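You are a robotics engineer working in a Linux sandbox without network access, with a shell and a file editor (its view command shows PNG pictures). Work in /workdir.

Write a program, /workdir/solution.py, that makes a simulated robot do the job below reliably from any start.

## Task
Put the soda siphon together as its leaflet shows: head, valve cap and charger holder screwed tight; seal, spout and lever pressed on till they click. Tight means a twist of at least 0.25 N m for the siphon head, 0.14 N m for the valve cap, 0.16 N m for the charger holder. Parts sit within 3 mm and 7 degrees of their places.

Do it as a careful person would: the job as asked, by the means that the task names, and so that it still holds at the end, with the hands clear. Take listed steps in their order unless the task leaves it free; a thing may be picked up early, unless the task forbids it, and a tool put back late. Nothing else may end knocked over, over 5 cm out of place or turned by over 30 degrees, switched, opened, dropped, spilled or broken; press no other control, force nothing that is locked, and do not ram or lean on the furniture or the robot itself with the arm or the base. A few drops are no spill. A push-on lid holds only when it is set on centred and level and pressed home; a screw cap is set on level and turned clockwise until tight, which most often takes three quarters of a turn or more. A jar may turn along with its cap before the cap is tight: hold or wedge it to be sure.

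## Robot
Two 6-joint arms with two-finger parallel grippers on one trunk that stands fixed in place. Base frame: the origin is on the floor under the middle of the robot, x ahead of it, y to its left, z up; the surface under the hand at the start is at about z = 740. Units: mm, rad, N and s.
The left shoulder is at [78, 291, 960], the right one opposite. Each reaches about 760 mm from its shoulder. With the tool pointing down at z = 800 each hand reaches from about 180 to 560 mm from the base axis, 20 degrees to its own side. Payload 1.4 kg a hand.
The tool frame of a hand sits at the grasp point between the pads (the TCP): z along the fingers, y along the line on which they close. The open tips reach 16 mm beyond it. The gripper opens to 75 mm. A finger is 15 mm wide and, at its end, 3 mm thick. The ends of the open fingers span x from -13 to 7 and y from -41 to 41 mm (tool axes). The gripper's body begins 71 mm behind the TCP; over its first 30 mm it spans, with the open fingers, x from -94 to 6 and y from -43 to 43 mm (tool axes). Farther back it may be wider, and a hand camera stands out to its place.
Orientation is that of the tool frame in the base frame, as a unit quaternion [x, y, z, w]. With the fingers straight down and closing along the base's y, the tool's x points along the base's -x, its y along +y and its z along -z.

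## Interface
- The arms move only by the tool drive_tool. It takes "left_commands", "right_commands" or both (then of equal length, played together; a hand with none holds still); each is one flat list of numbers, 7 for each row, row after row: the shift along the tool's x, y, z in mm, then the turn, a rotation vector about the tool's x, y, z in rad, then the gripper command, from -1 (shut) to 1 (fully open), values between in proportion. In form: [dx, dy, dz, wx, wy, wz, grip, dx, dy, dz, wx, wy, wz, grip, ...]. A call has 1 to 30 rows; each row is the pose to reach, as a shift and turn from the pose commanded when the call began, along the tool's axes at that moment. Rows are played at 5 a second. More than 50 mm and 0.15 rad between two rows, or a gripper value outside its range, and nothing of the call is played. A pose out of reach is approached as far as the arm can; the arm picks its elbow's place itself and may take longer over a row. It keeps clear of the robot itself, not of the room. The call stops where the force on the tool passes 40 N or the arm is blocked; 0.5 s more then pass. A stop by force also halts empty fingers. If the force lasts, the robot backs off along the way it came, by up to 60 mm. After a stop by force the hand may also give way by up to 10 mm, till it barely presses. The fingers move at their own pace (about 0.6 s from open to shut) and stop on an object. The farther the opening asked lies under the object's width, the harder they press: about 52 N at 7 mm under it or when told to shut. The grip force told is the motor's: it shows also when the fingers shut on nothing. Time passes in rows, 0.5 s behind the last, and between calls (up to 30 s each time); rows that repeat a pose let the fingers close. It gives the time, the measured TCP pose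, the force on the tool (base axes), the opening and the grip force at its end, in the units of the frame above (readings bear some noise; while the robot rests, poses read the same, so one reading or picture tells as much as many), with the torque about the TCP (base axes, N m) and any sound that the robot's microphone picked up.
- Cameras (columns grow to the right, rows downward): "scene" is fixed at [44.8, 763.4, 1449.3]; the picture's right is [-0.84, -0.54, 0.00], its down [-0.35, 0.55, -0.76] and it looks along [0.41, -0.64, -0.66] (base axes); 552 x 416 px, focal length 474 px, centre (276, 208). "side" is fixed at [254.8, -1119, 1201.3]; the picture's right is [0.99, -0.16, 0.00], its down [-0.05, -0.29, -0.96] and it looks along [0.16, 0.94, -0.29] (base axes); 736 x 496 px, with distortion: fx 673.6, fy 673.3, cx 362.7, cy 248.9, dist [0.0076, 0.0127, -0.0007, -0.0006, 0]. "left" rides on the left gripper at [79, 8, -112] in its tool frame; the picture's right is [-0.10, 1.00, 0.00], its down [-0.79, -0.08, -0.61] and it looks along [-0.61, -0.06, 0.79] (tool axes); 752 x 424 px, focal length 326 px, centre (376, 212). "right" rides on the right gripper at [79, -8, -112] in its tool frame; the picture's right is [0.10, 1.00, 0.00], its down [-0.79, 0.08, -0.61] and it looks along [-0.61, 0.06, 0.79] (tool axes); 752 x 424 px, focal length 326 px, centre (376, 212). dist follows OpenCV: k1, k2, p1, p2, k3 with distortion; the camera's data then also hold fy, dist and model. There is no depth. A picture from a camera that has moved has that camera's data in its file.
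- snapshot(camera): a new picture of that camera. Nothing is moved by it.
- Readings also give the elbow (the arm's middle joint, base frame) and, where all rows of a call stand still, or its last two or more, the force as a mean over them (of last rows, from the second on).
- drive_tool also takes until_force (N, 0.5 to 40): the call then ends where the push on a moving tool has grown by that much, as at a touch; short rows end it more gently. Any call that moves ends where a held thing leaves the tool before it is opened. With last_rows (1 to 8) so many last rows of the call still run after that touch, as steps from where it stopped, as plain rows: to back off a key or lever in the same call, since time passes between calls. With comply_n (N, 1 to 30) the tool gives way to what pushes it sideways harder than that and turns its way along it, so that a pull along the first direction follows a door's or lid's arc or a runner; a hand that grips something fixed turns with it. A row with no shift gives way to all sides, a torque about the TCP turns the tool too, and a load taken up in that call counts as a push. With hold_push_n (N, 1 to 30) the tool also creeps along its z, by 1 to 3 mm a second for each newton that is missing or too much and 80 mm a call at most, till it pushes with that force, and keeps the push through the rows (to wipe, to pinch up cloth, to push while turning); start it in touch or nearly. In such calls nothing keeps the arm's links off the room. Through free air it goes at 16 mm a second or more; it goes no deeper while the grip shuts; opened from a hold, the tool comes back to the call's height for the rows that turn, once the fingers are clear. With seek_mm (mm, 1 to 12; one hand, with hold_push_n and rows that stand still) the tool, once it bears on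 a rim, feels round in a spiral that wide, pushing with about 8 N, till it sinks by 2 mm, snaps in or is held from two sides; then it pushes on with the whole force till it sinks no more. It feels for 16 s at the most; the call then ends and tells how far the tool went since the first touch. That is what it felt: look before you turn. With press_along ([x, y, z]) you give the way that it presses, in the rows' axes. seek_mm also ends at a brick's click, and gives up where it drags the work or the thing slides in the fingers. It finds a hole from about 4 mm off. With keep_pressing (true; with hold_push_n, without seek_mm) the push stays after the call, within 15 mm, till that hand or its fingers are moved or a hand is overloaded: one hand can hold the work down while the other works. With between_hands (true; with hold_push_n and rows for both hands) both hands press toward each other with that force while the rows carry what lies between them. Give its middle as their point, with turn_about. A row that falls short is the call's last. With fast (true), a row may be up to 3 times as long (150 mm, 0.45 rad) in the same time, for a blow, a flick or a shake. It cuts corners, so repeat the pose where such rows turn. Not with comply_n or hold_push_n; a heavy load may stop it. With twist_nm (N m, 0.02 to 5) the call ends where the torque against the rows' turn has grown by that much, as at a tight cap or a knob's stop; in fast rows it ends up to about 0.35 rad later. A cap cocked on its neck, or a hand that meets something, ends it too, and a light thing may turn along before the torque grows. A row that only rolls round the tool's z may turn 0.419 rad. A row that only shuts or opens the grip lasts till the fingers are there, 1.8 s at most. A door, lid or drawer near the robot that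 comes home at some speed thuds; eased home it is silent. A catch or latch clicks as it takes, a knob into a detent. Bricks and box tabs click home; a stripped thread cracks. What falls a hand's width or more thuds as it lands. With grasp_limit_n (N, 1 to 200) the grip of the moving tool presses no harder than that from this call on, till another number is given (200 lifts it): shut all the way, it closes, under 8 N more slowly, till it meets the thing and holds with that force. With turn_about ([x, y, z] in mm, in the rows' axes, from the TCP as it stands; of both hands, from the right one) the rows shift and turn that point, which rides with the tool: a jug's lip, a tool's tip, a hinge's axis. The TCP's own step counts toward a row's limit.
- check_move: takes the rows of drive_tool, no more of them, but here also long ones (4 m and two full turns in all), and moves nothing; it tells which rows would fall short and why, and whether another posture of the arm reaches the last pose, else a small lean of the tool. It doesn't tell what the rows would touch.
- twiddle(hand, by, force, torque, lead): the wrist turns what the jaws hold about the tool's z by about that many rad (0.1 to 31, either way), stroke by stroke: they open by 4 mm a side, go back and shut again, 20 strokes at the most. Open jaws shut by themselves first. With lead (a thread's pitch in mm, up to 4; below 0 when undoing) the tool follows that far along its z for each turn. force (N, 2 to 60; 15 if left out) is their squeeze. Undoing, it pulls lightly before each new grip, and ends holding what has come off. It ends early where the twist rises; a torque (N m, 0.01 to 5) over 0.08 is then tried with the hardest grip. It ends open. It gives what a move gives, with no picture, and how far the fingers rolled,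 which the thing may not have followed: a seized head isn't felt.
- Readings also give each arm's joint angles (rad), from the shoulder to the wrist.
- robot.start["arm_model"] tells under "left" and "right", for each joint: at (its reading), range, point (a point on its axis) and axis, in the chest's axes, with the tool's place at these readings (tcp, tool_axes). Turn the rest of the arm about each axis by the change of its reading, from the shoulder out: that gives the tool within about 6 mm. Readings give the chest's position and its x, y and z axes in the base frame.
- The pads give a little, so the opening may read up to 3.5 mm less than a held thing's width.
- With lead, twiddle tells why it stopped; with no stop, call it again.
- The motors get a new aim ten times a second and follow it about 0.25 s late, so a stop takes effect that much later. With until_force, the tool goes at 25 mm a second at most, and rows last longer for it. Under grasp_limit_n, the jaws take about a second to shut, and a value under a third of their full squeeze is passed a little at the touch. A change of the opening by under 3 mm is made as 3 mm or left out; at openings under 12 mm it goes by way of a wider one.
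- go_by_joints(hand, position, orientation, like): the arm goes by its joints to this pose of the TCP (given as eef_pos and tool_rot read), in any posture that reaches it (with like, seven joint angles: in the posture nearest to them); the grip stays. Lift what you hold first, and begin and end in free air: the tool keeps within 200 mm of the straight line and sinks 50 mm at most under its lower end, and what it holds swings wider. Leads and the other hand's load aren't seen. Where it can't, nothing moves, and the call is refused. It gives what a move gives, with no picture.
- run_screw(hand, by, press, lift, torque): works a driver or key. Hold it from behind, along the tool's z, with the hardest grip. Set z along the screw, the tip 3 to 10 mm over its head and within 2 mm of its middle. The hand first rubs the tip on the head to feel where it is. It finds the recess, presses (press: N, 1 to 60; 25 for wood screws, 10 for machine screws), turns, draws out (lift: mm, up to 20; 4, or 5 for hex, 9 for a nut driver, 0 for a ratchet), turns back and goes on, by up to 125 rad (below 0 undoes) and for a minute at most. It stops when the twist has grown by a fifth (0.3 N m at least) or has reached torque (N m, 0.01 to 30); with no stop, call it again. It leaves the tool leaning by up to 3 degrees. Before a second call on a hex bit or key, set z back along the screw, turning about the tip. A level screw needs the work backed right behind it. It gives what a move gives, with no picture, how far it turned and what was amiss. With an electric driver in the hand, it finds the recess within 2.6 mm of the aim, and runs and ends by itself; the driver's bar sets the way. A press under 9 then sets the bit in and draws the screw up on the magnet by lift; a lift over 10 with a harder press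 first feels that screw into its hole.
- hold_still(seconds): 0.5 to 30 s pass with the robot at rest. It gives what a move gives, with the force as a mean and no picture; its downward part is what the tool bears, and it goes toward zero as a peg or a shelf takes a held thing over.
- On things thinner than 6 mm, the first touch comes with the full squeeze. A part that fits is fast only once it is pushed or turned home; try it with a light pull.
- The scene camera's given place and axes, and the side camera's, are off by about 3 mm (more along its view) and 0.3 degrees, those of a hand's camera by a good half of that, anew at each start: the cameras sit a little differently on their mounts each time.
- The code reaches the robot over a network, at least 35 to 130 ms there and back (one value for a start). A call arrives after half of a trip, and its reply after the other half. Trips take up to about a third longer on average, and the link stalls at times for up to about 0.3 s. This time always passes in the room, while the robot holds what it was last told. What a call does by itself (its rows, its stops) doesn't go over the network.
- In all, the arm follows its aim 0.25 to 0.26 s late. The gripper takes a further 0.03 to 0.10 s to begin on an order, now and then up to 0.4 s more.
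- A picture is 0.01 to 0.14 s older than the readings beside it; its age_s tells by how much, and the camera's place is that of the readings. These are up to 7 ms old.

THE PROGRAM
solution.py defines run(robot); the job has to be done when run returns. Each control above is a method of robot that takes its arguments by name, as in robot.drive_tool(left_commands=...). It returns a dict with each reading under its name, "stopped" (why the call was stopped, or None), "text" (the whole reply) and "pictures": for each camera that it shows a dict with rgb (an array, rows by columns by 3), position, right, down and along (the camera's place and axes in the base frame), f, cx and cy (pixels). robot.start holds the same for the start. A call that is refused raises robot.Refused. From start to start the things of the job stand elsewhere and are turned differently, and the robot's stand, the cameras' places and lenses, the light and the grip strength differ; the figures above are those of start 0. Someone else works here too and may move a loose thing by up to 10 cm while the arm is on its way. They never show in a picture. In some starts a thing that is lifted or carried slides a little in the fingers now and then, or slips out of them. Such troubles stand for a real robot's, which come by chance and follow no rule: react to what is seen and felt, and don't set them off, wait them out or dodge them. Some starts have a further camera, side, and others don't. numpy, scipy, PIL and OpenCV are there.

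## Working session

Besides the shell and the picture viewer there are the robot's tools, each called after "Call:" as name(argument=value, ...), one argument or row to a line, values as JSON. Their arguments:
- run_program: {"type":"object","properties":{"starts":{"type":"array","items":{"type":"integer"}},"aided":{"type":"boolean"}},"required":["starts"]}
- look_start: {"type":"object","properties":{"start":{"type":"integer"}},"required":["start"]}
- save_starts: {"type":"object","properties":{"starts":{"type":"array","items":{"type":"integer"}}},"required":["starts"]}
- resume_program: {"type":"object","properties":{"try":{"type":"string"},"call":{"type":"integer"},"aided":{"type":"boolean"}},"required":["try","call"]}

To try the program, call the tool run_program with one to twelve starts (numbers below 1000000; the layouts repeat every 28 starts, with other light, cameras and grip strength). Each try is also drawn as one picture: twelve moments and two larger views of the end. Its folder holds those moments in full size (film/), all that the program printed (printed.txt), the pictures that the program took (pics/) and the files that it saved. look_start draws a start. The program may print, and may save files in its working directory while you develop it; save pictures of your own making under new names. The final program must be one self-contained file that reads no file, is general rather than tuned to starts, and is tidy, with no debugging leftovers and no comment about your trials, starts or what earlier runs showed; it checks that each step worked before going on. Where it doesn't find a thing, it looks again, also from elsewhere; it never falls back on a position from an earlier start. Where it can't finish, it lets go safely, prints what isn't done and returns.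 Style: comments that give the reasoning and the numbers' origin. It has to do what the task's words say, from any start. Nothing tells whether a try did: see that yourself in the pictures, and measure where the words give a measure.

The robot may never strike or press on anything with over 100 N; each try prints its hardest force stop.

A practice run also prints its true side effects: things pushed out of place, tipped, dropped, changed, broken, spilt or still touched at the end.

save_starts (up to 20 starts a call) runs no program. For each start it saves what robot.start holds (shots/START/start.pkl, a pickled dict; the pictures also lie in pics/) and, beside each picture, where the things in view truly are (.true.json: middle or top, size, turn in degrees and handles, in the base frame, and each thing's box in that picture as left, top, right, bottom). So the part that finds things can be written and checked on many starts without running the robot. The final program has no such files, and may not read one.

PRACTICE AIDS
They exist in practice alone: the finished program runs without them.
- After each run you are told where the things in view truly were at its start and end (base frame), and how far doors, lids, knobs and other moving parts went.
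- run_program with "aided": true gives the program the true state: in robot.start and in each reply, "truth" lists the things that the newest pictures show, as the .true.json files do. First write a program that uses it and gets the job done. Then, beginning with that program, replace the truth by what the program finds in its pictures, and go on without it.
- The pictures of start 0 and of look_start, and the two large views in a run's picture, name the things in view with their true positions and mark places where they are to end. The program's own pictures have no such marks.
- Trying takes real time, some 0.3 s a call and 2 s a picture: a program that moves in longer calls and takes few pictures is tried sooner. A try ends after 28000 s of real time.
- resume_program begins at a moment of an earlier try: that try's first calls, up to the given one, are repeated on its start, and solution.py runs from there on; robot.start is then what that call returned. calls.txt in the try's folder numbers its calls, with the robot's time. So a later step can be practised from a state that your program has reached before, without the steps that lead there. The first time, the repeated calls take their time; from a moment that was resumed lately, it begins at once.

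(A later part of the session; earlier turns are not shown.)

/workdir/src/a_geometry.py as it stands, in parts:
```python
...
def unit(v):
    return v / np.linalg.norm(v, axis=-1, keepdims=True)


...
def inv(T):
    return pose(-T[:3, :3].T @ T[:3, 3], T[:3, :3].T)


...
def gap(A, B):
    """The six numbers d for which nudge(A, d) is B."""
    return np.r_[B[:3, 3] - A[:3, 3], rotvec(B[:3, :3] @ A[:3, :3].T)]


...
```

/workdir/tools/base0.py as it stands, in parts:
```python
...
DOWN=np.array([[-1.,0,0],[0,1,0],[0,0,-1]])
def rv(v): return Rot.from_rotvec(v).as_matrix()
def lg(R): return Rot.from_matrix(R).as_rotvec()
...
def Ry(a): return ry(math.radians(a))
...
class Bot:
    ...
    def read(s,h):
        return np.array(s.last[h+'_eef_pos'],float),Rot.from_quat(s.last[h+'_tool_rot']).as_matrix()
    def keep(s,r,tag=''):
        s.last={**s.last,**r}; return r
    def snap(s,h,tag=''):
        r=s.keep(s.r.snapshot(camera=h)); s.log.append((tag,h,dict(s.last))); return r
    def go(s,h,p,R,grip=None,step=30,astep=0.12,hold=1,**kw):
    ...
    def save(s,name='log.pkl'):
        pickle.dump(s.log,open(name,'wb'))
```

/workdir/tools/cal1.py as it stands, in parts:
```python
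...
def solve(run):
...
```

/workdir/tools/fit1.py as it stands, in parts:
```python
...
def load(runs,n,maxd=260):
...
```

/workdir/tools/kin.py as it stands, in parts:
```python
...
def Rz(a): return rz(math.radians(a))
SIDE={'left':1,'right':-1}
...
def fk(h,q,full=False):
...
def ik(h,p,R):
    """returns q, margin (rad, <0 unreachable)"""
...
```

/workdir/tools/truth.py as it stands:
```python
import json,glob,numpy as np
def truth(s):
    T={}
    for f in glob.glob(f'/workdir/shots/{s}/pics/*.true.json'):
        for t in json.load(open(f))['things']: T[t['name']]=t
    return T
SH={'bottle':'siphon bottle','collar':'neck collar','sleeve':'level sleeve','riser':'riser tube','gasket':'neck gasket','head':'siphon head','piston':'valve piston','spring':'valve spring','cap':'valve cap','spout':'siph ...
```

```bash
cd /workdir && cat > tools/cal2.py <<'E'
import sys,pickle; sys.path.insert(0,'/workdir/tools')
from kin import *
exec(open('/workdir/src/a_geometry.py').read())
def feats(o):
    h=o['h']; q=np.delete(o['r'][h+'_joint angles'],2); p,R,P,A=fk(h,q,True); P=[P[0],P[1],P[2],P[3],P[4],P[4]]
    c=o['T0'][:3,3]; F={}
    Jj=[np.r_[np.cross(a,c-x),a] for a,x in zip(A,P)]
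    for j in range(6): F[f'off{j+1}']=(Jj[j],.03)
    for j in range(3):
        F[f'cp{j}']=(np.r_[R[:,j],0,0,0],1.5); F[f'cr{j}']=(np.r_[0,0,0,R[:,j]],.004)
    # gravity torques from point masses
    ms=[(1,(P[1]+P[2])/2,.9),(2,(P[2]+P[3])/2,.8),(3,(P[3]+P[4])/2,.35),(4,P[4],.35),(5,p+R@[-30,0,-100],.75)]
    tau=np.array([sum(np.cross((x-P[j])/1000,[0,0,-9.81*m])@A[j] for k,x,m in ms if k>=j) for j in range(6)])
    for j in range(1,6): F[f'g{j+1}']=(Jj[j]*tau[j],.02)
    for j in range(1,6): F[f'b{j+1}']=(Jj[j]*np.tanh(tau[j]/.05),.01)
    for j in range(6):
        F[f's{j+1}']=(Jj[j]*np.sin(q[j]),.02); F[f'k{j+1}']=(Jj[j]*np.cos(q[j]),.02); F[f'r{j+1}']=(Jj[j]*(q[j]-[0,.5,1.5,.8,1.57,0][j]),.02)
        F[f'u{j+1}']=(Jj[j]*np.sin(2*q[j]),.01); F[f'v{j+1}']=(Jj[j]*np.cos(2*q[j]),.01)
    for j in range(3):
        e=np.eye(3)[j]; F[f'Bp{j}']=(np.r_[e,0,0,0],2.); F[f'Br{j}']=(np.r_[np.cross(e,c-P[0]),e],.01)
    for j in range(1,5): F[f'l{j}']=(np.r_[unit(P[j]-P[j-1]),0,0,0],1.5)
    for j in range(6):
        u=unit(np.cross(A[j],A[j-1] if abs(A[j]@A[j-1])<.9 else P[j]-P[j-1])); w=np.cross(A[j],u)
        F[f'ta{j+1}']=(np.r_[np.cross(u,c-P[j]),u],.005); F[f'tb{j+1}']=(np.r_[np.cross(w,c-P[j]),w],.005)
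    return F,tau,q
def fit(O,groups,show=False,extra=(.2,.0005)):
    F=[feats(o)[0] for o in O]; keys=[k for k in F[0] if k.rstrip('0123456789') in groups or k in groups]
    sd=np.array([F[0][k][1] for k in keys]); H=[np.array([f[k][0] for k in keys]).T for f in F]; y=[gap(o['T0'],o['T']) for o in O]
    Cs=[o['C']+np.diag([extra[0]]*3+[extra[1]]*3)**2 for o in O]; W=[np.linalg.inv(c) for c in Cs]; wt=np.ones(len(O))
    for it in range(5):
        A=np.diag(1/sd**2)+sum(w*h.T@c@h for h,c,w in zip(H,W,wt)); b=sum(w*h.T@c@v for h,c,v,w in zip(H,W,y,wt)); x=np.linalg.solve(A,b)
        res=[v-h@x for h,v in zip(H,y)]; chi=np.array([r@c@r for r,c in zip(res,W)]); wt=1/(1+chi/30)
    ev=(chi*wt).sum()+(x**2/sd**2).sum()+np.linalg.slogdet(A*sd[:,None]*sd)[1]
    # residual at the table point looked at
    rr=[]
    for o,r in zip(O,res):
        d=o['T'][:3,:3]@[0,-.35,1]; d=d*(740-o['T'][2,3])/d[2]; e=r[:3]+np.cross(r[3:],d); rr.append(np.linalg.norm(e-unit(d)*(e@unit(d))))
    if show:
        s=np.sqrt(np.diag(np.linalg.inv(A))); print(' '.join(f"{k}={v*(1 if q>.5 else 57.3):.2f}({e*(1 if q>.5 else 57.3):.2f})" for k,v,e,q in zip(keys,x,s,sd)))
    return f'ev {ev:6.0f} chi {np.median(chi):5.1f} mm {np.median(rr):.2f}'
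if __name__=='__main__':
  D={(r,h):[o for o in pickle.load(open(f'/workdir/runs/{r}/cams.pkl','rb')) if o['h']==h and o['good']>=3] for r in('008_start13','008_start19') for h in('left','right')}
  base=['off','cp','cr']
  for g in ([],['g'],['b'],['g','b'],['s','k'],['g','s','k'],['g','r'],['g','Bp','Br'],['g','l'],['g','ta','tb'],['g','u','v'],['g','b','s','k'],['g','b','s','k','r','Bp','Br','l','ta','tb','u','v']):
    print(f'{",".join(g):32s}',' | '.join(fit(O,base+g) for O in D.values()))
  for O in D.values(): fit(O,base+['g','b'],True)
E
python3 tools/cal2.py; tail -54 /tmp/c19.txt | awk 'NR%4==0'
```

```text
                                 ev    403 chi  14.5 mm 0.76 | ev    529 chi  33.2 mm 1.22 | ev    521 chi  40.9 mm 1.88 | ev    371 chi  13.5 mm 0.64
g                                ev    394 chi  15.8 mm 0.79 | ev    502 chi  35.1 mm 1.33 | ev    444 chi  22.6 mm 1.10 | ev    328 chi   8.8 mm 0.77
b                                ev    408 chi  16.5 mm 0.72 | ev    519 chi  32.8 mm 1.32 | ev    488 chi  25.9 mm 1.51 | ev    337 chi   9.4 mm 0.66
g,b                              ev    410 chi  15.3 mm 0.78 | ev    511 chi  29.8 mm 1.13 | ev    449 chi  18.9 mm 1.10 | ev    320 chi   7.4 mm 0.67
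s,k                              ev    368 chi  11.5 mm 0.63 | ev    455 chi  23.7 mm 0.98 | ev    428 chi  16.0 mm 0.90 | ev    316 chi   6.2 mm 0.59
g,s,k                            ev    361 chi   9.6 mm 0.49 | ev    460 chi  21.5 mm 1.10 | ev    439 chi  13.5 mm 0.93 | ev    326 chi   5.9 mm 0.63
g,r                              ev    355 chi  10.0 mm 0.66 | ev    475 chi  24.3 mm 1.07 | ev    457 chi  20.2 mm 1.12 | ev    318 chi   7.6 mm 0.75
g,Bp,Br                          ev    332 chi   8.3 mm 0.67 | ev    318 chi   5.1 mm 0.66 | ev    335 chi  11.1 mm 0.77 | ev    295 chi   5.9 mm 0.58
g,l                              ev    395 chi  14.6 mm 0.75 | ev    500 chi  30.7 mm 1.24 | ev    429 chi  16.9 mm 1.08 | ev    330 chi   8.9 mm 0.80
g,ta,tb                          ev    372 chi  10.1 mm 0.65 | ev    445 chi  17.8 mm 0.80 | ev    451 chi  17.1 mm 1.13 | ev    320 chi   6.1 mm 0.76
g,u,v                            ev    360 chi   9.7 mm 0.51 | ev    462 chi  23.0 mm 1.04 | ev    446 chi  15.2 mm 0.94 | ev    330 chi   5.4 mm 0.63
g,b,s,k                          ev    376 chi   9.8 mm 0.51 | ev    475 chi  22.8 mm 1.05 | ev    440 chi  12.5 mm 0.89 | ev    330 chi   5.6 mm 0.56
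g,b,s,k,r,Bp,Br,l,ta,tb,u,v      ev    362 chi   3.8 mm 0.43 | ev    344 chi   3.0 mm 0.42 | ev    386 chi   4.6 mm 0.46 | ev    357 chi   2.8 mm 0.40
off1=0.74(0.03) off2=-0.64(0.55) off3=1.42(0.86) off4=-1.27(0.15) off5=1.61(0.03) off6=1.39(0.22) cp0=3.75(0.24) cr0=0.13(0.03) cp1=-0.97(0.51) cr1=-0.20(0.03) cp2=-5.15(0.58) cr2=0.05(0.22) g2=0.07(0.02) g3=-0.19(0.15) g4=0.52(0.19) g5=0.52(0.24) g6=-0.01(1.14) b2=-0.07(0.54) b3=0.16(0.55) b4=-0.00(0.02) b5=0.02(0.03) b6=-0.09(0.08)
off1=0.71(0.04) off2=-1.43(0.57) off3=1.16(0.95) off4=-2.10(0.20) off5=1.16(0.05) off6=0.28(0.22) cp0=-0.58(0.37) cr0=0.15(0.04) cp1=0.20(0.54) cr1=0.19(0.04) cp2=-3.31(0.69) cr2=0.00(0.22) g2=0.10(0.01) g3=-0.02(0.17) g4=0.59(0.21) g5=0.36(0.30) g6=0.17(1.14) b2=-0.16(0.54) b3=0.13(0.55) b4=-0.01(0.05) b5=0.15(0.04) b6=-0.02(0.08)
off1=-0.24(0.03) off2=1.61(0.55) off3=-3.12(0.81) off4=1.96(0.27) off5=1.04(0.03) off6=-0.46(0.22) cp0=-1.32(0.30) cr0=0.02(0.03) cp1=0.22(0.51) cr1=0.21(0.04) cp2=2.01(0.63) cr2=-0.00(0.22) g2=-0.05(0.01) g3=0.36(0.13) g4=-0.04(0.17) g5=-1.38(0.34) g6=0.02(1.14) b2=0.18(0.54) b3=-0.35(0.55) b4=0.75(0.26) b5=0.11(0.04) b6=0.01(0.08)
off1=0.43(0.03) off2=-0.68(0.55) off3=-1.06(0.83) off4=-0.71(0.14) off5=1.46(0.03) off6=2.60(0.22) cp0=0.06(0.25) cr0=0.02(0.03) cp1=1.22(0.50) cr1=0.11(0.04) cp2=-3.54(0.55) cr2=-0.01(0.22) g2=0.08(0.01) g3=0.35(0.14) g4=-0.15(0.21) g5=0.36(0.22) g6=-0.23(1.13) b2=-0.08(0.54) b3=-0.12(0.55) b4=0.05(0.02) b5=0.14(0.03) b6=-0.14(0.07)
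l 3 [ 5.3  5.2 -2.1] [2.71 0.93 0.06] sd 1.0 n 6 / 8
l 7 [ 4.8  5.1 -2.3] [ 2.62  1.02 -0.02] sd 1.1 n 6 / 8
l 11 [ 1.7  0.8 -1.6] [2.02 2.29 0.33] sd 1.7 n 4 / 6
l 15 [ 1.1 -1.1  3. ] [2.05 2.49 0.69] sd 2.4 n 5 / 7
l 19 [5.5 3.9 1.6] [2.8  1.09 0.  ] sd 1.2 n 5 / 6
l 23 [2.  1.7 1.3] [2.43 1.75 0.45] sd 1.6 n 7 / 7
r 27 [-8.4  0.9  4.8] [ 0.12 -1.03 -2.32] sd 1.8 n 6 / 7
r 31 [-7.1 -4.4  3.1] [-1.28  0.74 -2.18] sd 2.0 n 5 / 6
r 35 [-1.1  7.4 -0.7] [-1.28 -0.59 -2.55] sd 3.1 n 5 / 7
r 39 [2.3 5.1 1.6] [-1.35 -0.24 -2.13] sd 2.4 n 4 / 5
r 43 [-7.   1.4  4.1] [-1.21 -0.17 -2.36] sd 1.6 n 7 / 8
r 47 [-10.9   2.5   6.3] [-0.57 -1.91 -2.37] sd 4.8 n 4 / 4
r 51 [-8.   0.3  4.2] [ 0.2  -1.06 -2.19] sd 1.8 n 6 / 7
```

```bash
cd /workdir && cat > tools/cal3.py <<'E'
exec(open('/workdir/tools/cal2.py').read().split("if __name__")[0])
D={(r,h):[o for o in pickle.load(open(f'/workdir/runs/{r}/cams.pkl','rb')) if o['h']==h and o['good']>=3] for r in('008_start13','008_start19') for h in('left','right')}
base=['off','cp','cr']
for g in (['Bp'],['Br'],['Bp','Br'],['g','Bp'],['g','Br'],['g','Bp','Br'],['b','Bp','Br'],['r','Bp','Br'],['s','k','Bp','Br'],['g','r','Bp','Br'],['g','b','Bp','Br'],['g','s','k','Bp','Br'],['g','u','v','Bp','Br'],['g','l','Bp','Br'],['g','ta','tb','Bp','Br']):
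    print(f'{",".join(g):22s}',' | '.join(fit(O,base+g) for O in D.values()))
for O in D.values(): fit(O,base+['g','Bp','Br'],True)
E
python3 tools/cal3.py
```

```text
Bp                     ev    355 chi  12.2 mm 0.63 | ev    446 chi  20.5 mm 0.94 | ev    349 chi  13.4 mm 0.81 | ev    346 chi  11.9 mm 0.65
Br                     ev    397 chi  16.2 mm 0.82 | ev    467 chi  25.5 mm 1.14 | ev    484 chi  27.6 mm 1.25 | ev    339 chi  12.1 mm 0.60
Bp,Br                  ev    340 chi  11.0 mm 0.63 | ev    312 chi   6.5 mm 0.55 | ev    333 chi  12.3 mm 0.93 | ev    321 chi   8.5 mm 0.61
g,Bp                   ev    357 chi  12.7 mm 0.72 | ev    433 chi  20.5 mm 1.07 | ev    359 chi  10.9 mm 0.88 | ev    318 chi   7.0 mm 0.73
g,Br                   ev    401 chi  15.2 mm 0.78 | ev    443 chi  20.6 mm 1.24 | ev    418 chi  17.1 mm 0.94 | ev    313 chi   7.9 mm 0.75
g,Bp,Br                ev    332 chi   8.3 mm 0.67 | ev    318 chi   5.1 mm 0.66 | ev    335 chi  11.1 mm 0.77 | ev    295 chi   5.9 mm 0.58
b,Bp,Br                ev    344 chi  11.6 mm 0.59 | ev    318 chi   6.6 mm 0.67 | ev    322 chi  10.1 mm 0.76 | ev    289 chi   5.0 mm 0.49
r,Bp,Br                ev    309 chi   5.9 mm 0.67 | ev    290 chi   4.6 mm 0.50 | ev    339 chi   9.8 mm 0.74 | ev    297 chi   5.8 mm 0.60
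s,k,Bp,Br              ev    320 chi   5.2 mm 0.53 | ev    291 chi   3.5 mm 0.49 | ev    344 chi   8.1 mm 0.73 | ev    302 chi   4.7 mm 0.53
g,r,Bp,Br              ev    316 chi   5.8 mm 0.64 | ev    302 chi   4.4 mm 0.49 | ev    352 chi  10.3 mm 0.69 | ev    303 chi   4.2 mm 0.60
g,b,Bp,Br              ev    346 chi   8.0 mm 0.67 | ev    328 chi   5.8 mm 0.67 | ev    334 chi   6.6 mm 0.67 | ev    289 chi   4.3 mm 0.46
g,s,k,Bp,Br            ev    324 chi   4.5 mm 0.49 | ev    303 chi   3.2 mm 0.47 | ev    356 chi   7.4 mm 0.69 | ev    311 chi   3.7 mm 0.47
g,u,v,Bp,Br            ev    323 chi   5.0 mm 0.41 | ev    304 chi   2.9 mm 0.44 | ev    353 chi   7.3 mm 0.64 | ev    315 chi   3.9 mm 0.47
g,l,Bp,Br              ev    335 chi   8.0 mm 0.64 | ev    320 chi   5.8 mm 0.61 | ev    336 chi  11.3 mm 0.78 | ev    297 chi   6.1 mm 0.61
g,ta,tb,Bp,Br          ev    316 chi   5.2 mm 0.54 | ev    318 chi   4.8 mm 0.59 | ev    342 chi   8.3 mm 0.71 | ev    298 chi   4.2 mm 0.53
off1=0.37(0.55) off2=0.37(0.16) off3=-0.39(0.82) off4=-0.81(0.25) off5=1.54(0.03) off6=1.10(0.22) cp0=2.62(0.25) cr0=0.20(0.03) cp1=-0.60(0.52) cr1=-0.02(0.04) cp2=-1.79(0.72) cr2=0.02(0.22) g2=0.01(0.02) g3=0.02(0.15) g4=0.46(0.17) g5=1.30(0.20) g6=-1.27(0.65) Bp0=-4.65(0.43) Br0=0.04(0.04) Bp1=-1.09(0.32) Br1=-0.49(0.08) Bp2=0.04(1.17) Br2=-0.04(0.54)
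off1=0.34(0.55) off2=0.65(0.26) off3=-0.47(0.84) off4=-1.93(0.27) off5=1.10(0.05) off6=0.01(0.22) cp0=-0.30(0.34) cr0=-0.15(0.03) cp1=-1.89(0.52) cr1=0.12(0.04) cp2=-3.13(0.79) cr2=0.10(0.22) g2=0.02(0.01) g3=0.03(0.15) g4=0.33(0.19) g5=0.61(0.22) g6=0.32(0.61) Bp0=-9.49(0.62) Br0=-0.25(0.10) Bp1=-0.57(0.57) Br1=-0.94(0.10) Bp2=-0.44(1.25) Br2=0.04(0.54)
off1=0.10(0.55) off2=0.50(0.20) off3=-0.61(0.73) off4=1.77(0.25) off5=0.83(0.03) off6=-0.04(0.22) cp0=-1.03(0.30) cr0=0.01(0.03) cp1=-0.12(0.51) cr1=0.21(0.04) cp2=0.52(0.75) cr2=-0.00(0.22) g2=0.03(0.01) g3=0.24(0.12) g4=0.08(0.16) g5=1.05(0.23) g6=0.23(0.64) Bp0=7.61(0.55) Br0=-0.06(0.07) Bp1=-0.81(0.47) Br1=-0.60(0.10) Bp2=1.67(1.25) Br2=-0.01(0.54)
off1=0.45(0.55) off2=0.20(0.20) off3=-1.70(0.72) off4=-0.84(0.20) off5=1.33(0.03) off6=2.71(0.22) cp0=0.21(0.26) cr0=-0.03(0.03) cp1=0.92(0.52) cr1=0.13(0.04) cp2=-1.29(0.68) cr2=0.00(0.22) g2=0.03(0.01) g3=0.38(0.13) g4=0.05(0.18) g5=1.36(0.17) g6=-1.47(0.56) Bp0=-2.60(0.49) Br0=-0.09(0.06) Bp1=-1.98(0.42) Br1=-0.40(0.09) Bp2=1.75(1.07) Br2=0.05(0.54)
```

```bash
cd /workdir
python3 - <<'E'
import pickle
L=pickle.load(open('runs/008_start13/log.pkl','rb'))
t,h,r=L[3]
for k,v in r.items():
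    if k not in('truth','pictures','arm_model','text'): print(k,repr(v))
E
cat > tools/exp_track.py <<'E'
def run(robot):
    b=Bot(robot); h='left'; log=[]
    def raw(p,R,n=1,hold=0,tag='',**kw):
        p0,R0=b.cmd[h]; d=R0.T@(p-p0); w=lg(R0.T@R); rows=[]
        for i in list(range(1,n+1))+[n]*hold: rows+=[*(d*i/n),*(w*i/n),1.]
        r=b.keep(robot.drive_tool(left_commands=[float(x) for x in rows],**kw)); b.cmd[h]=(p.copy(),R)
        log.append((tag,p.copy(),R,{k:v for k,v in r.items() if k not in('pictures','truth')}))
    for tag,P,R in(('down',np.array([320,200,990.]),DOWN),('t60',np.array([420,250,1020.]),Ry(-60)@DOWN),('far',np.array([640,330,930.]),Ry(-45)@DOWN)):
        b.go(h,P,R)
        for ax in range(3):
            e=np.eye(3)[ax]
            for s in [*np.arange(.5,4.1,.5),*np.arange(3.5,-4.1,-.5),*np.arange(-3,.1,1)]: raw(P+e*s,R,tag=tag+'xyz'[ax])
        rng=np.random.default_rng(0)
        for k in range(25): raw(P+rng.uniform(-15,15,3),rv(rng.uniform(-.06,.06,3))@R,n=3,hold=k%2*2,tag=tag+'r')
        r=b.keep(robot.hold_still(seconds=3)); log.append((tag+'still',*b.cmd[h],r))
    pickle.dump(log,open('log.pkl','wb'))
E
cat tools/base0.py tools/exp_track.py > solution.py
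```

```text
stopped None
time_s 7.9
left_eef_pos [324.2, 220.1, 983.9]
left_tool_rot [-0.452, 0.875, -0.151, -0.082]
left_ft_force [4.0, 0.6, 0.8]
left_ft_torque [0.05, -0.07, -0.05]
left_gripper_width 75.1
left_gripper_force 0.0
left_joint angles [-0.035, 0.08, 0.0, 1.813, 1.269, 1.225, 0.915]
left_elbow [101.1, 301.2, 1223.0]
right_eef_pos [297.8, -447.7, 1018.9]
right_tool_rot [0.342, 0.936, -0.032, 0.079]
right_ft_force [0.5, 0.4, 0.1]
right_ft_torque [-0.03, 0.06, 0.01]
right_gripper_width 75.1
right_gripper_force 0.1
right_joint angles [-0.56, 0.052, 0.0, 1.6, 1.321, 1.6, 0.138]
right_elbow [89.0, -318.0, 1224.0]
chest position [0.1, -0.0, 959.9]
chest axes [[1.0, 0.0001, 0.0], [-0.0001, 1.0, 0.0], [0.0, 0.0, 1.0]]
right joints allow a turn about the tool's z of [1.92, -2.269]
taken ''
```

Call:
run_program(
  starts=[13],
)

```text
start 13: the program ran to its end; ended at 310 s after 333 calls; force stops 0; side effects: none; picture: runs/009_start13/film.png
truly, at the start (base frame, mm): siphon bottle middle [512.0, -115.0, 832.0], turned -107.0 degrees; neck collar middle [464.0, 234.0, 744.0], turned 60.0 degrees; level sleeve middle [307.0, 373.0, 769.0], turned -75.0 degrees; riser tube middle [581.0, 161.0, 750.0], turned 3.0 degrees; neck gasket middle [382.0, 479.0, 743.0], turned -8.0 degrees; valve piston middle [363.0, -3.0, 758.0], turned 90.0 degrees; valve spring middle [386.0, -136.0, 746.0], turned -150.0 degrees; gas charger middle [380.0, 350.0, 772.0], turned -60.0 degrees; siphon head middle [265.0, 173.0, 771.0], turned -176.0 degrees; valve cap middle [355.0, -59.0, 747.0], turned 54.0 degrees; inlet seal middle [372.0, -220.0, 745.0], turned -72.0 degrees; charger holder middle [469.0, 143.0, 756.0], turned 107.0 degrees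; siphon spout middle [226.0, 62.0, 747.0], turned -106.0 degrees; siphon lever middle [246.0, -66.0, 749.0], turned 100.0 degrees
truly, at the end (base frame, mm): siphon bottle middle [512.0, -115.0, 832.0], turned -107.0 degrees; neck collar middle [464.0, 234.0, 744.0], turned 60.0 degrees; level sleeve middle [307.0, 373.0, 769.0], turned -75.0 degrees; riser tube middle [581.0, 161.0, 750.0], turned 3.0 degrees; neck gasket middle [382.0, 479.0, 743.0], turned -8.0 degrees; valve piston middle [363.0, -3.0, 758.0], turned 90.0 degrees; valve spring middle [386.0, -136.0, 746.0], turned -150.0 degrees; gas charger middle [380.0, 350.0, 772.0], turned -60.0 degrees; siphon head middle [265.0, 173.0, 771.0], turned -176.0 degrees; valve cap middle [355.0, -59.0, 747.0], turned 54.0 degrees; inlet seal middle [372.0, -220.0, 745.0], turned -72.0 degrees; charger holder middle [469.0, 143.0, 756.0], turned 107.0 degrees; siphon spout middle [226.0, 62.0, 747.0], turned -106.0 degrees; siphon lever middle [246.0, -66.0, 749.0], turned 100.0 degrees; draining block middle [476.0, 390.0, 759.0], turned -90.0 degrees; leaflet middle [743.0, 145.0, 873.0], turned -95.0 degrees
left to [320. 200. 990.] err [-0.8  1.5  1.1] [ 0.23 -0.57  0.34] F [-0.7, -0.5, 1.3] [0.03, 0.03, 0.03] t 1.8
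left to [ 420.  250. 1020.] err [-0.7 -1.7 -1.5] [-0.11  0.51  0.2 ] F [2.3, -1.5, 0.6] [0.0, 0.05, 0.0] t 105.3
left to [640. 330. 930.] err [1.6 0.1 0.5] [-0.22 -0.28  0.53] F [-7.2, -0.8, 0.3] [0.02, -0.04, 0.05] t 209.0
```

```bash
cd /workdir && python3 - <<'E'
import sys; sys.path.insert(0,'tools')
from kin import *
import pickle
L=pickle.load(open('runs/009_start13/log.pkl','rb'))
def rd(r):
    return np.array(r['left_eef_pos']),Rot.from_quat(r['left_tool_rot']).as_matrix(),np.delete(r['left_joint angles'],2)
np.set_printoptions(precision=1)
for tag,p,R,r in L:
    if tag in('downx','downz','t60z'):
        q,Q,j=rd(r); qc,_=ik('left',p,R)
        print(tag,p,q-p,np.degrees(lg(Q@R.T)),((j-qc)*1000).round(0),r['left_ft_force'])
E
```

```text
downx [320.5 200.  990. ] [-1.3  1.5  1. ] [ 0.2 -0.6  0.3] [ -1. -12.   9.  -3.   7.   4.] [-0.8, -0.7, 0.9]
downx [321. 200. 990.] [-1.5  1.5  0.3] [ 0.3 -0.5  0.2] [ -1. -11.  11.  -4.   7.   2.] [-1.9, 0.6, 0.2]
downx [321.5 200.  990. ] [-0.9  0.8 -0.3] [ 0.3 -0.3  0.2] [ 2. -8. 11. -6.  7.  5.] [-3.5, 1.3, -1.8]
downx [322. 200. 990.] [-1.4  0.8 -0.3] [ 0.3 -0.3  0.2] [  2. -10.  13.  -7.   7.   5.] [-1.7, 0.9, -2.0]
downx [322.5 200.  990. ] [-1.   0.3 -0.4] [ 0.3 -0.3  0.1] [ 3. -7. 10. -5.  7.  6.] [-3.6, 1.8, -0.8]
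downx [323. 200. 990.] [-1.1  0.7 -0.2] [ 0.3 -0.3  0.2] [ 1. -9. 11. -7.  7.  4.] [-3.7, 1.2, -1.8]
downx [323.5 200.  990. ] [-0.8  0.8  0.1] [ 0.3 -0.3  0.2] [ 2. -9. 10. -6.  7.  5.] [-4.6, 1.4, -2.0]
downx [324. 200. 990.] [-0.4  0.5  0.1] [ 0.2 -0.3  0.2] [ 2. -8.  8. -6.  7.  5.] [-3.8, 1.0, -2.3]
downx [323.5 200.  990. ] [0.1 0.5 0.1] [ 0.2 -0.5  0.2] [ 2. -6.  6. -6.  7.  5.] [-4.2, 0.4, -2.4]
downx [323. 200. 990.] [0.3 0.8 0.4] [ 0.2 -0.3  0.2] [ 1. -6.  4. -5.  7.  4.] [1.8, -1.6, 0.0]
downx [322.5 200.  990. ] [ 0.3  0.4 -0.1] [ 0.3 -0.3  0.1] [ 3. -4.  5. -5.  7.  4.] [3.5, 0.0, 1.6]
downx [322. 200. 990.] [ 0.7  0.4 -0.2] [ 0.3 -0.3  0.1] [ 2. -2.  3. -5.  7.  3.] [2.9, -0.8, 0.7]
downx [321.5 200.  990. ] [0.9 0.1 0.3] [ 0.2 -0.3  0.1] [ 2. -1.  1. -4.  7.  3.] [3.9, -0.3, 1.4]
downx [321. 200. 990.] [ 0.7  0.8 -0.1] [ 0.3 -0.2  0.1] [ 1. -2.  2. -4.  7.  2.] [2.7, -1.2, 1.2]
downx [320.5 200.  990. ] [ 0.1  0.6 -0.5] [ 0.3 -0.2  0.1] [ 1. -2.  4. -3.  7.  2.] [2.7, -0.6, 1.5]
downx [320. 200. 990.] [ 0.5  0.5 -0.4] [ 0.3 -0.2  0. ] [ 1. -1.  1. -3.  7.  1.] [2.2, -0.2, -0.9]
downx [319.5 200.  990. ] [ 1.   0.4 -0.4] [ 0.3 -0.2  0. ] [ 1.  1. -1. -3.  7.  1.] [1.3, -0.7, -0.6]
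downx [319. 200. 990.] [ 0.5  0.6 -0.8] [ 0.3 -0.2  0. ] [ 0. -1.  3. -4.  7.  0.] [4.2, -0.7, 1.5]
downx [318.5 200.  990. ] [ 1.   0.6 -0.8] [ 0.3 -0.2  0. ] [-0.  1.  1. -4.  7. -0.] [3.7, -0.1, 1.9]
downx [318. 200. 990.] [ 0.6  0.6 -0.1] [ 0.3 -0.2 -0.1] [ 1. -1.  1. -4.  7. -1.] [3.8, -1.0, 1.4]
downx [317.5 200.  990. ] [ 0.4  1.3 -0.5] [ 0.3 -0.2  0. ] [-1. -3.  3. -3.  7. -1.] [3.6, -1.6, 1.6]
downx [317. 200. 990.] [ 0.7  1.  -0.4] [ 0.3 -0.2  0. ] [-2. -1.  1. -3.  7. -2.] [1.6, -0.7, 0.0]
downx [316.5 200.  990. ] [0.6 1.2 0.3] [ 0.3 -0.3 -0.1] [-0. -2.  1. -3.  7. -2.] [4.0, -2.4, 1.3]
downx [316. 200. 990.] [ 0.   1.1 -0.1] [ 0.3 -0.3 -0.1] [-1. -4.  4. -2.  7. -3.] [2.6, -1.3, 1.9]
downx [317. 200. 990.] [-0.8  1.  -0.2] [ 0.3 -0.2 -0.1] [ 0. -6.  7. -3.  7. -2.] [-1.1, 0.5, -1.0]
downx [318. 200. 990.] [-0.8  1.5  0.1] [ 0.3 -0.3  0. ] [-1. -8.  8. -4.  7. -1.] [-3.6, 1.6, -1.6]
downx [319. 200. 990.] [-0.7  0.7  0.2] [ 0.2 -0.3 -0.1] [ 2. -8.  7. -4.  7.  0.] [-3.2, 2.2, -0.1]
downx [320. 200. 990.] [0.2 1.1 0.2] [ 0.2 -0.3  0.1] [ 0. -7.  6. -5.  7.  1.] [-4.0, 1.8, -2.7]
downz [320.  200.  990.5] [ 0.3 -0.1 -0.3] [ 0.2 -0.5  0. ] [ 3. -5.  4. -7.  5.  3.] [-1.8, 0.0, -0.7]
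downz [320. 200. 991.] [ 0.1  0.1 -0.6] [ 0.2 -0.3  0. ] [ 3. -5.  7. -7.  5.  3.] [1.5, -0.7, -0.7]
downz [320.  200.  991.5] [0.9 0.1 0.4] [ 0.2 -0.5  0. ] [ 1. -5.  2. -5.  5.  3.] [-1.9, 0.2, -1.8]
downz [320. 200. 992.] [ 1.   0.1 -0.1] [ 0.2 -0.5  0. ] [ 1. -5.  4. -7.  5.  3.] [-2.0, 0.3, -0.6]
downz [320.  200.  992.5] [ 0.5 -0.3 -0.4] [ 0.2 -0.5 -0.1] [ 3. -5.  6. -8.  5.  3.] [-1.1, 0.4, -1.1]
downz [320. 200. 993.] [ 0.6  0.  -0.8] [ 0.2 -0.5  0. ] [  3.  -5.   8. -10.   5.   3.] [0.8, -0.8, -0.6]
downz [320.  200.  993.5] [-0.1  0.2 -0.8] [ 0.2 -0.3  0. ] [ 1. -6.  9. -8.  5.  3.] [-2.1, 0.0, -1.5]
downz [320. 200. 994.] [ 0.   0.2 -1.2] [ 0.2 -0.3  0. ] [  1.  -6.  11. -10.   5.   3.] [-0.2, -0.7, -1.6]
downz [320.  200.  993.5] [ 0.4  0.3 -0.4] [ 0.2 -0.5  0.1] [ 1. -6.  7. -8.  5.  3.] [-2.0, -0.5, -1.9]
downz [320. 200. 993.] [0.4 0.3 0.1] [ 0.2 -0.5  0.1] [ 1. -5.  5. -6.  5.  3.] [-2.1, 0.3, -1.4]
downz [320.  200.  992.5] [0.2 0.6 0.1] [ 0.2 -0.3  0.1] [ 0. -5.  5. -4.  5.  1.] [-1.3, -0.3, -0.9]
downz [320. 200. 992.] [0.2 0.6 0.6] [ 0.2 -0.3  0.1] [ 0. -5.  3. -2.  5.  1.] [0.0, 0.0, 0.1]
downz [320.  200.  991.5] [-0.2  0.3  0.2] [ 0.2 -0.3  0. ] [ 1. -5.  4. -4.  5.  3.] [1.1, -0.3, 1.7]
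downz [320. 200. 991.] [-0.6  0.7 -0.3] [ 0.3 -0.3  0.1] [ 1. -5.  6. -3.  5.  1.] [2.8, -0.2, 1.3]
downz [320.  200.  990.5] [-0.5  0.9  0.2] [ 0.3 -0.2  0.1] [ 0. -5.  3. -1.  5.  1.] [-3.5, -0.2, -1.0]
downz [320. 200. 990.] [0.5 0.8 0.4] [ 0.2 -0.3  0.1] [ 0. -5.  2. -3.  5.  1.] [-0.4, -0.1, 1.3]
downz [320.  200.  989.5] [0.  0.5 0.3] [ 0.1 -0.3  0.1] [ 1. -5.  4. -3.  5.  3.] [1.5, -0.3, 1.7]
downz [320. 200. 989.] [0.  0.5 0.7] [ 0.1 -0.3  0. ] [ 1. -5.  2. -1.  5.  3.] [1.1, -0.2, 1.2]
downz [320.  200.  988.5] [-0.1  0.5  1.2] [ 0.1 -0.3  0. ] [ 1. -5.  0.  1.  5.  3.] [2.1, -0.8, 1.2]
downz [320. 200. 988.] [0.4 0.6 1.5] [ 0.2 -0.3  0.1] [ 0. -5. -2.  2.  5.  1.] [0.3, -0.4, 1.6]
downz [320.  200.  987.5] [0.  0.7 0.6] [ 0.2 -0.3  0.1] [ 1. -5.  3. -2.  5.  1.] [2.2, -0.4, 0.6]
downz [320. 200. 987.] [0.  0.6 1. ] [ 0.2 -0.3  0.1] [ 1. -4.  1. -0.  5.  1.] [1.0, -0.5, 0.9]
downz [320.  200.  986.5] [-0.7  1.1  0.4] [ 0.3 -0.2  0.1] [ 0. -4.  4.  1.  5.  1.] [2.5, -0.3, 1.4]
downz [320. 200. 986.] [-0.2  1.1  0.1] [ 0.3 -0.2  0.1] [ 0. -4.  4. -1.  5.  1.] [-1.7, -0.6, -0.9]
downz [320. 200. 987.] [ 0.5  0.6 -0.1] [ 0.2 -0.3  0.1] [ 0. -4.  4. -5.  5.  1.] [-2.4, 0.5, -1.0]
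downz [320. 200. 988.] [ 0.8  0.2 -0.6] [ 0.2 -0.5  0. ] [ 1. -5.  5. -7.  5.  3.] [-2.2, 0.3, -2.1]
downz [320. 200. 989.] [ 0.9  0.4 -0.8] [ 0.2 -0.5  0.1] [ 1. -5.  7. -9.  5.  1.] [-2.0, 1.0, -2.6]
downz [320. 200. 990.] [ 0.7  0.3 -1.1] [ 0.2 -0.5  0. ] [  1.  -5.   7. -10.   5.   1.] [-2.5, 0.4, -2.6]
t60z [ 420.   250.  1020.5] [ 0.1  0.3 -1.3] [ 0.2 -0.   0.1] [ 2.  2.  5. -5.  6. -2.] [2.3, -1.4, 0.4]
t60z [ 420.  250. 1021.] [ 0.1  0.4 -1.8] [ 0.2 -0.   0.1] [ 1.  2.  6. -7.  6. -2.] [1.1, -1.2, 0.8]
t60z [ 420.   250.  1021.5] [-0.1  0.5 -1.6] [ 0.3 -0.1  0.2] [ 1.  0.  6. -9.  6. -2.] [0.6, -1.2, -2.0]
t60z [ 420.  250. 1022.] [-0.1  0.5 -2. ] [ 0.3 -0.1  0.2] [  1.   0.   8. -11.   6.  -2.] [0.6, -0.6, -2.7]
t60z [ 420.   250.  1022.5] [ 0.4 -0.2 -0.8] [ 0.2 -0.3  0.1] [  2.  -0.   7. -10.   6.  -2.] [1.4, -0.7, -2.0]
t60z [ 420.  250. 1023.] [0.4 0.2 0.3] [ 0.1 -0.4  0.1] [  1.  -2.   5. -10.   4.  -2.] [-3.3, 0.1, -1.9]
t60z [ 420.   250.  1023.5] [ 0.4  0.2 -0.2] [ 0.1 -0.4  0.1] [  2.  -2.   7. -12.   6.  -2.] [-2.2, 0.2, -2.2]
t60z [ 420.  250. 1024.] [ 0.5  0.2 -0.7] [ 0.1 -0.4  0.1] [  2.  -2.   8. -15.   6.  -2.] [-1.3, -0.5, -2.9]
t60z [ 420.   250.  1023.5] [ 0.5  0.2 -0.1] [ 0.1 -0.4  0.1] [  2.  -2.   7. -12.   4.  -2.] [-2.9, -0.5, -2.2]
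t60z [ 420.  250. 1023.] [0.5 0.2 0.4] [ 0.1 -0.4  0.1] [  2.  -2.   5. -10.   4.  -2.] [-1.7, 0.3, -0.6]
t60z [ 420.   250.  1022.5] [0.5 0.2 1. ] [ 0.1 -0.4  0.1] [ 2. -2.  3. -8.  4. -2.] [-1.3, 0.1, -0.5]
t60z [ 420.  250. 1022.] [ 0.5 -0.7  0.5] [ 0.2 -0.3 -0. ] [ 4. -1.  1. -6.  6. -2.] [0.2, 0.7, 1.4]
t60z [ 420.   250.  1021.5] [ 0.5 -0.8  0.9] [ 0.2 -0.3 -0. ] [ 4. -1. -1. -4.  6. -2.] [-0.9, 0.1, 0.8]
t60z [ 420.  250. 1021.] [ 0.1 -0.5 -0.2] [ 0.3 -0.1  0. ] [ 4. -0.  3. -2.  6. -2.] [0.0, 0.7, 1.6]
t60z [ 420.   250.  1020.5] [-0.7 -0.2 -1.6] [0.3 0.1 0. ] [ 4. -0.  5. -2.  6. -2.] [1.7, -0.5, 1.7]
t60z [ 420.  250. 1020.] [-0.4  0.7 -0.9] [0.3 0.1 0.2] [ 1. -1.  3.  0.  4. -2.] [-1.3, 0.0, -0.1]
t60z [ 420.   250.  1019.5] [-0.3  0.7 -0.7] [0.3 0.1 0.2] [ 1. -1.  3. -1.  4. -2.] [-0.4, -0.8, 1.2]
t60z [ 420.  250. 1019.] [-0.2  0.7 -0.3] [ 0.2 -0.   0.1] [ 1. -1.  1.  1.  4. -2.] [-1.3, -1.7, 2.3]
t60z [ 420.   250.  1018.5] [-0.4  0.6 -1.2] [ 0.2 -0.   0.1] [ 1.  1.  4. -3.  4. -2.] [0.4, 0.0, 2.5]
t60z [ 420.  250. 1018.] [-0.5  0.6 -0.7] [0.2 0.2 0.1] [ 1.  0.  2. -1.  4. -2.] [-1.2, 0.0, 1.2]
t60z [ 420.   250.  1017.5] [-0.5  0.7 -0.3] [0.2 0.2 0.1] [ 1.  0.  1.  1.  4. -2.] [0.2, -1.2, 1.9]
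t60z [ 420.  250. 1017.] [-0.1  0.8 -1. ] [ 0.2 -0.   0.1] [ 1. -0.  3. -1.  4. -2.] [-0.7, 0.1, 1.9]
t60z [ 420.   250.  1016.5] [-0.1  0.8 -0.6] [ 0.2 -0.   0.1] [ 1. -0.  1.  1.  4. -2.] [0.0, -0.4, 1.9]
t60z [ 420.  250. 1016.] [-0.4  0.  -1.1] [0.3 0.1 0. ] [ 2.  1.  4. -2.  4. -2.] [-0.1, 0.4, 1.8]
t60z [ 420.  250. 1017.] [ 0.2  0.7 -1.1] [ 0.2 -0.   0.1] [ 1. -0.  4. -4.  2. -2.] [-3.4, 0.1, -1.3]
t60z [ 420.  250. 1018.] [ 0.9  0.5 -0.3] [ 0.2 -0.3  0.1] [ 1.  2.  2. -9.  2. -2.] [-2.7, -0.1, -1.7]
t60z [ 420.  250. 1019.] [1.3 0.2 0.1] [ 0.1 -0.4  0.1] [  1.   3.   3. -13.   2.  -2.] [-1.5, 0.0, -2.1]
t60z [ 420.  250. 1020.] [ 1.  -0.2  0.2] [ 0.1 -0.3  0.1] [  2.   1.   3. -10.   4.  -2.] [0.4, 0.5, -2.9]
```

```bash
cd /workdir
python3 - <<'E'
import sys; sys.path.insert(0,'tools')
from truth import *
for s in range(28):
    T=truth(s); o=[]
    P=np.array([T[n]['centre'] for n in SH.values() if n in T])
    for n,t in T.items():
        if n in SH.values() or 'mailer' in n: continue
        o.append(f"{n[:8]} {[int(x) for x in t['centre']]} {[int(x) for x in t['size']] if s<3 or 'leaf' in n else ''} y{t.get('yaw')} t{t.get('tilt')}")
    print(s,len(P),'x',P[:,0].min(),P[:,0].max(),'y',P[:,1].min(),P[:,1].max(),'|',' | '.join(o))
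E
```

```text
0 14 x 268.0 625.0 y -286.0 481.0 | draining [526, 340, 759] [180, 56, 38] y-90.0 t0
1 14 x 338.0 742.0 y -401.0 187.0 | walnut f [476, 460, 748] [125, 44, 17] y4.0 t0
2 14 x 323.0 673.0 y -225.0 459.0 | 
3 14 x 306.0 700.0 y -119.0 470.0 | draining [576, 390, 759]  y-90.0 t0
4 14 x 379.0 699.0 y -285.0 369.0 | draining [626, 240, 759]  y-90.0 t0
5 14 x 277.0 621.0 y -449.0 326.0 | draining [522, 221, 759]  y-96.0 t0 | walnut f [426, 560, 748]  y4.0 t0
6 14 x 339.0 680.0 y -323.0 373.0 | draining [576, 240, 759]  y-90.0 t0
7 14 x 376.0 740.0 y -330.0 267.0 | draining [626, 240, 759]  y-90.0 t0
8 14 x 213.0 665.0 y -365.0 134.0 | 
9 14 x 324.0 685.0 y -245.0 540.0 | 
10 14 x 322.0 651.0 y -193.0 457.0 | 
11 14 x 405.0 744.0 y -423.0 246.0 | 
12 14 x 325.0 656.0 y -210.0 481.0 | draining [576, 390, 759]  y-90.0 t0
13 14 x 226.0 581.0 y -220.0 479.0 | 
14 14 x 266.0 607.0 y -335.0 254.0 | draining [526, 240, 759]  y-90.0 t0 | walnut f [426, 610, 748]  y4.0 t0
15 14 x 287.0 674.0 y -259.0 511.0 | draining [526, 340, 759]  y-90.0 t0
16 14 x 263.0 601.0 y -218.0 475.0 | draining [526, 340, 759]  y-90.0 t0
17 14 x 275.0 631.0 y -289.0 413.0 | draining [526, 290, 759]  y-90.0 t0
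18 14 x 369.0 725.0 y -465.0 229.0 | walnut f [526, 510, 748]  y4.0 t0
19 14 x 313.0 574.0 y -328.0 321.0 | draining [526, 190, 759]  y-90.0 t0 | walnut f [426, 560, 748]  y4.0 t0
20 14 x 320.0 655.0 y -389.0 302.0 | draining [576, 190, 759]  y-90.0 t0 | walnut f [476, 560, 748]  y4.0 t0
21 14 x 320.0 728.0 y -263.0 337.0 | walnut f [476, 660, 748]  y4.0 t0
22 14 x 352.0 685.0 y -193.0 355.0 | draining [576, 390, 759]  y-90.0 t0
23 14 x 371.0 770.0 y -340.0 191.0 | draining [626, 190, 759]  y-90.0 t0 | walnut f [526, 560, 748]  y4.0 t0
24 14 x 340.0 653.0 y -489.0 211.0 | walnut f [476, 460, 748]  y4.0 t0
25 14 x 317.0 708.0 y -372.0 330.0 | draining [526, 240, 759]  y-90.0 t0 | walnut f [426, 610, 748]  y4.0 t0
26 14 x 307.0 670.0 y -472.0 216.0 | walnut f [476, 460, 748]  y4.0 t0
27 14 x 374.0 746.0 y -428.0 227.0 | 
```

```bash
cd /workdir && python3 - <<'E'
import sys; sys.path.insert(0,'tools')
from kin import *
import pickle,glob
for s in [0,1,2,3,4,5,6,7,8,9,13,19,28,57,86,1018]:
    r=pickle.load(open(f'shots/{s}/start.pkl','rb'))
    print(s,r['left_eef_pos'],r['left_tool_rot'],r['right_eef_pos'],r['right_tool_rot'],list(r['pictures']))
for run in('004_start0','005_start0','007_start13','008_start13','008_start19'):
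    L=pickle.load(open(f'runs/{run}/log.pkl','rb'))
    TT={t['name']:t for _,_,r in L for t in r['truth']}
    print([t for n,t in TT.items() if 'leaf' in n])
E
cat > tools/exp_survey.py <<'E'
SURVEY=[((290,190,1010),0,-2),((380,220,1030),0,14),((470,220,1050),0,30),((400,90,1000),80,0),((430,330,1000),-80,0)]
def run(robot):
    b=Bot(robot)
    for h in('left','right'):
        p,R=b.read(h); s=SIDE[h]
        if p[2]<980: b.go(h,[min(p[0],380),p[1],985],R)
    for h in('left','right'): b.go(h,[300,450*SIDE[h],1020],Rz(40*SIDE[h])@Ry(-10)@DOWN)
    for h in('left','right'):
        s=SIDE[h]
        for (x,y,z),yaw,t in SURVEY:
            R=Rz(s*yaw)@Ry(-t)@DOWN; p=np.array([x,s*y,z],float)
            b.keep(robot.go_by_joints(hand=h,position=p.tolist(),orientation=Rot.from_matrix(R).as_quat().tolist())); b.cmd[h]=(p,R); b.snap(h,'survey')
        b.go(h,[330,200*s,1005],DOWN,grip=-.4,hold=3); b.snap(h,'half')
        b.go(h,[300,450*SIDE[h],1020],Rz(40*SIDE[h])@Ry(-10)@DOWN,grip=1.)
    b.save()
E
python3 - <<'E'
exec(open('/workdir/tools/kin.py').read()); exec(open('/workdir/tools/exp_survey.py').read())
for (x,y,z),yaw,t in SURVEY: print(ik('left',np.array([x,y,z],float),Rz(yaw)@Ry(-t)@DOWN))
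print(ik('left',np.array([330,200,1005.]),DOWN))
E
```

```text
0 [288.8, 170.5, 1032.4] [0.002, 1.0, 0.002, 0.004] [397.5, -300.6, 885.0] [-0.003, 1.0, -0.002, -0.003] ['scene', 'right', 'left', 'side']
1 [307.1, 299.2, 1032.5] [0.003, 1.0, -0.003, -0.001] [288.4, -168.0, 1032.4] [-0.002, 1.0, 0.004, 0.002] ['scene', 'right', 'left', 'side']
2 [272.9, 194.4, 1033.8] [0.002, 1.0, 0.001, 0.003] [399.7, -301.4, 884.6] [-0.002, 1.0, -0.004, 0.002] ['scene', 'right', 'left', 'side']
3 [306.5, 249.1, 1033.2] [0.002, 1.0, -0.003, 0.003] [399.4, -301.3, 884.6] [-0.003, 1.0, -0.003, 0.002] ['scene', 'right', 'left', 'side']
4 [297.4, 259.9, 1033.9] [0.002, 1.0, -0.002, 0.002] [400.5, -298.5, 884.6] [-0.003, 1.0, 0.002, 0.005] ['scene', 'right', 'left', 'side']
5 [307.7, 298.8, 1033.2] [0.003, 1.0, -0.002, 0.002] [270.6, -287.6, 1033.7] [-0.002, 1.0, 0.003, 0.001] ['scene', 'right', 'left', 'side']
6 [265.2, 202.8, 1033.9] [0.003, 1.0, -0.003, 0.0] [400.0, -299.2, 884.7] [-0.003, 1.0, 0.003, 0.003] ['scene', 'right', 'left', 'side']
7 [316.3, 300.8, 1031.9] [0.002, 1.0, 0.003, 0.019] [241.7, -126.3, 1033.9] [-0.003, 1.0, 0.004, 0.0] ['scene', 'right', 'left', 'side']
8 [307.9, 300.6, 1033.5] [0.002, 1.0, 0.003, 0.002] [240.6, -129.4, 1034.0] [-0.002, 1.0, 0.003, 0.0] ['scene', 'right', 'left', 'side']
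9 [275.2, 188.3, 1033.9] [0.002, 1.0, -0.003, 0.001] [400.0, -299.6, 884.5] [-0.002, 1.0, 0.003, 0.004] ['scene', 'right', 'left', 'side']
13 [251.5, 108.7, 1032.5] [0.003, 1.0, -0.001, 0.003] [283.1, -176.5, 1033.3] [-0.002, 1.0, 0.003, 0.0] ['scene', 'right', 'left', 'side']
19 [308.5, 299.1, 1032.9] [0.003, 1.0, -0.002, 0.003] [256.3, -463.8, 1033.2] [0.003, 1.0, -0.006, 0.001] ['scene', 'right', 'left', 'side']
28 [269.4, 199.4, 1033.8] [0.003, 1.0, 0.002, 0.002] [397.6, -300.9, 884.9] [-0.002, 1.0, -0.002, -0.003] ['scene', 'right', 'left', 'side']
57 [306.3, 299.6, 1033.1] [0.003, 1.0, -0.003, -0.003] [305.9, -249.4, 1033.1] [-0.001, 1.0, 0.003, 0.002] ['scene', 'right', 'left', 'side']
86 [219.1, 496.2, 1033.7] [-0.002, 1.0, 0.005, 0.001] [399.8, -299.6, 884.8] [-0.002, 1.0, 0.002, 0.003] ['scene', 'right', 'left', 'side']
1018 [241.7, 477.5, 1033.2] [-0.003, 1.0, 0.005, 0.001] [400.0, -299.5, 884.6] [-0.003, 1.0, 0.002, 0.003] ['scene', 'right', 'left', 'side']
[{'name': 'leaflet', 'centre': [802.0, 77.0, 873.0], 'size': [420.0, 193.0, 265.0], 'yaw': -89.0, 'tilt': 0, 'foot_top_z': [740.0, 1005.0]}]
[{'name': 'leaflet', 'centre': [802.0, 77.0, 873.0], 'size': [420.0, 193.0, 265.0], 'yaw': -89.0, 'tilt': 0, 'foot_top_z': [740.0, 1005.0]}]
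[{'name': 'leaflet', 'centre': [743.0, 145.0, 873.0], 'size': [420.0, 193.0, 265.0], 'yaw': -95.0, 'tilt': 0, 'foot_top_z': [740.0, 1005.0]}]
[{'name': 'leaflet', 'centre': [743.0, 145.0, 873.0], 'size': [420.0, 193.0, 265.0], 'yaw': -95.0, 'tilt': 0, 'foot_top_z': [740.0, 1005.0]}]
[{'name': 'leaflet', 'centre': [795.0, -30.0, 873.0], 'size': [420.0, 193.0, 265.0], 'yaw': -90.0, 'tilt': 0, 'foot_top_z': [740.0, 1005.0]}]
(array([0.37, 0.12, 1.58, 1.47, 1.56, 0.37]), np.float64(0.06725766525072174))
(array([0.24, 0.18, 1.41, 1.31, 1.63, 0.24]), np.float64(0.22531141534105448))
(array([0.22, 0.28, 1.26, 1.09, 1.68, 0.19]), np.float64(0.44963970282863075))
(array([0.45, 0.46, 1.18, 1.5 , 1.57, 1.84]), np.float64(0.03127949921841111))
(array([ 0.04,  0.42,  1.23,  1.49,  1.57, -1.36]), np.float64(0.047099707628967424))
(array([0.31, 0.22, 1.48, 1.44, 1.57, 0.31]), np.float64(0.09436628556688165))
```

```bash
cd /workdir
cat tools/base0.py tools/exp_survey.py | sed 's/^        print(h,.to.*$//' > solution.py
```

```text
(no output)
```

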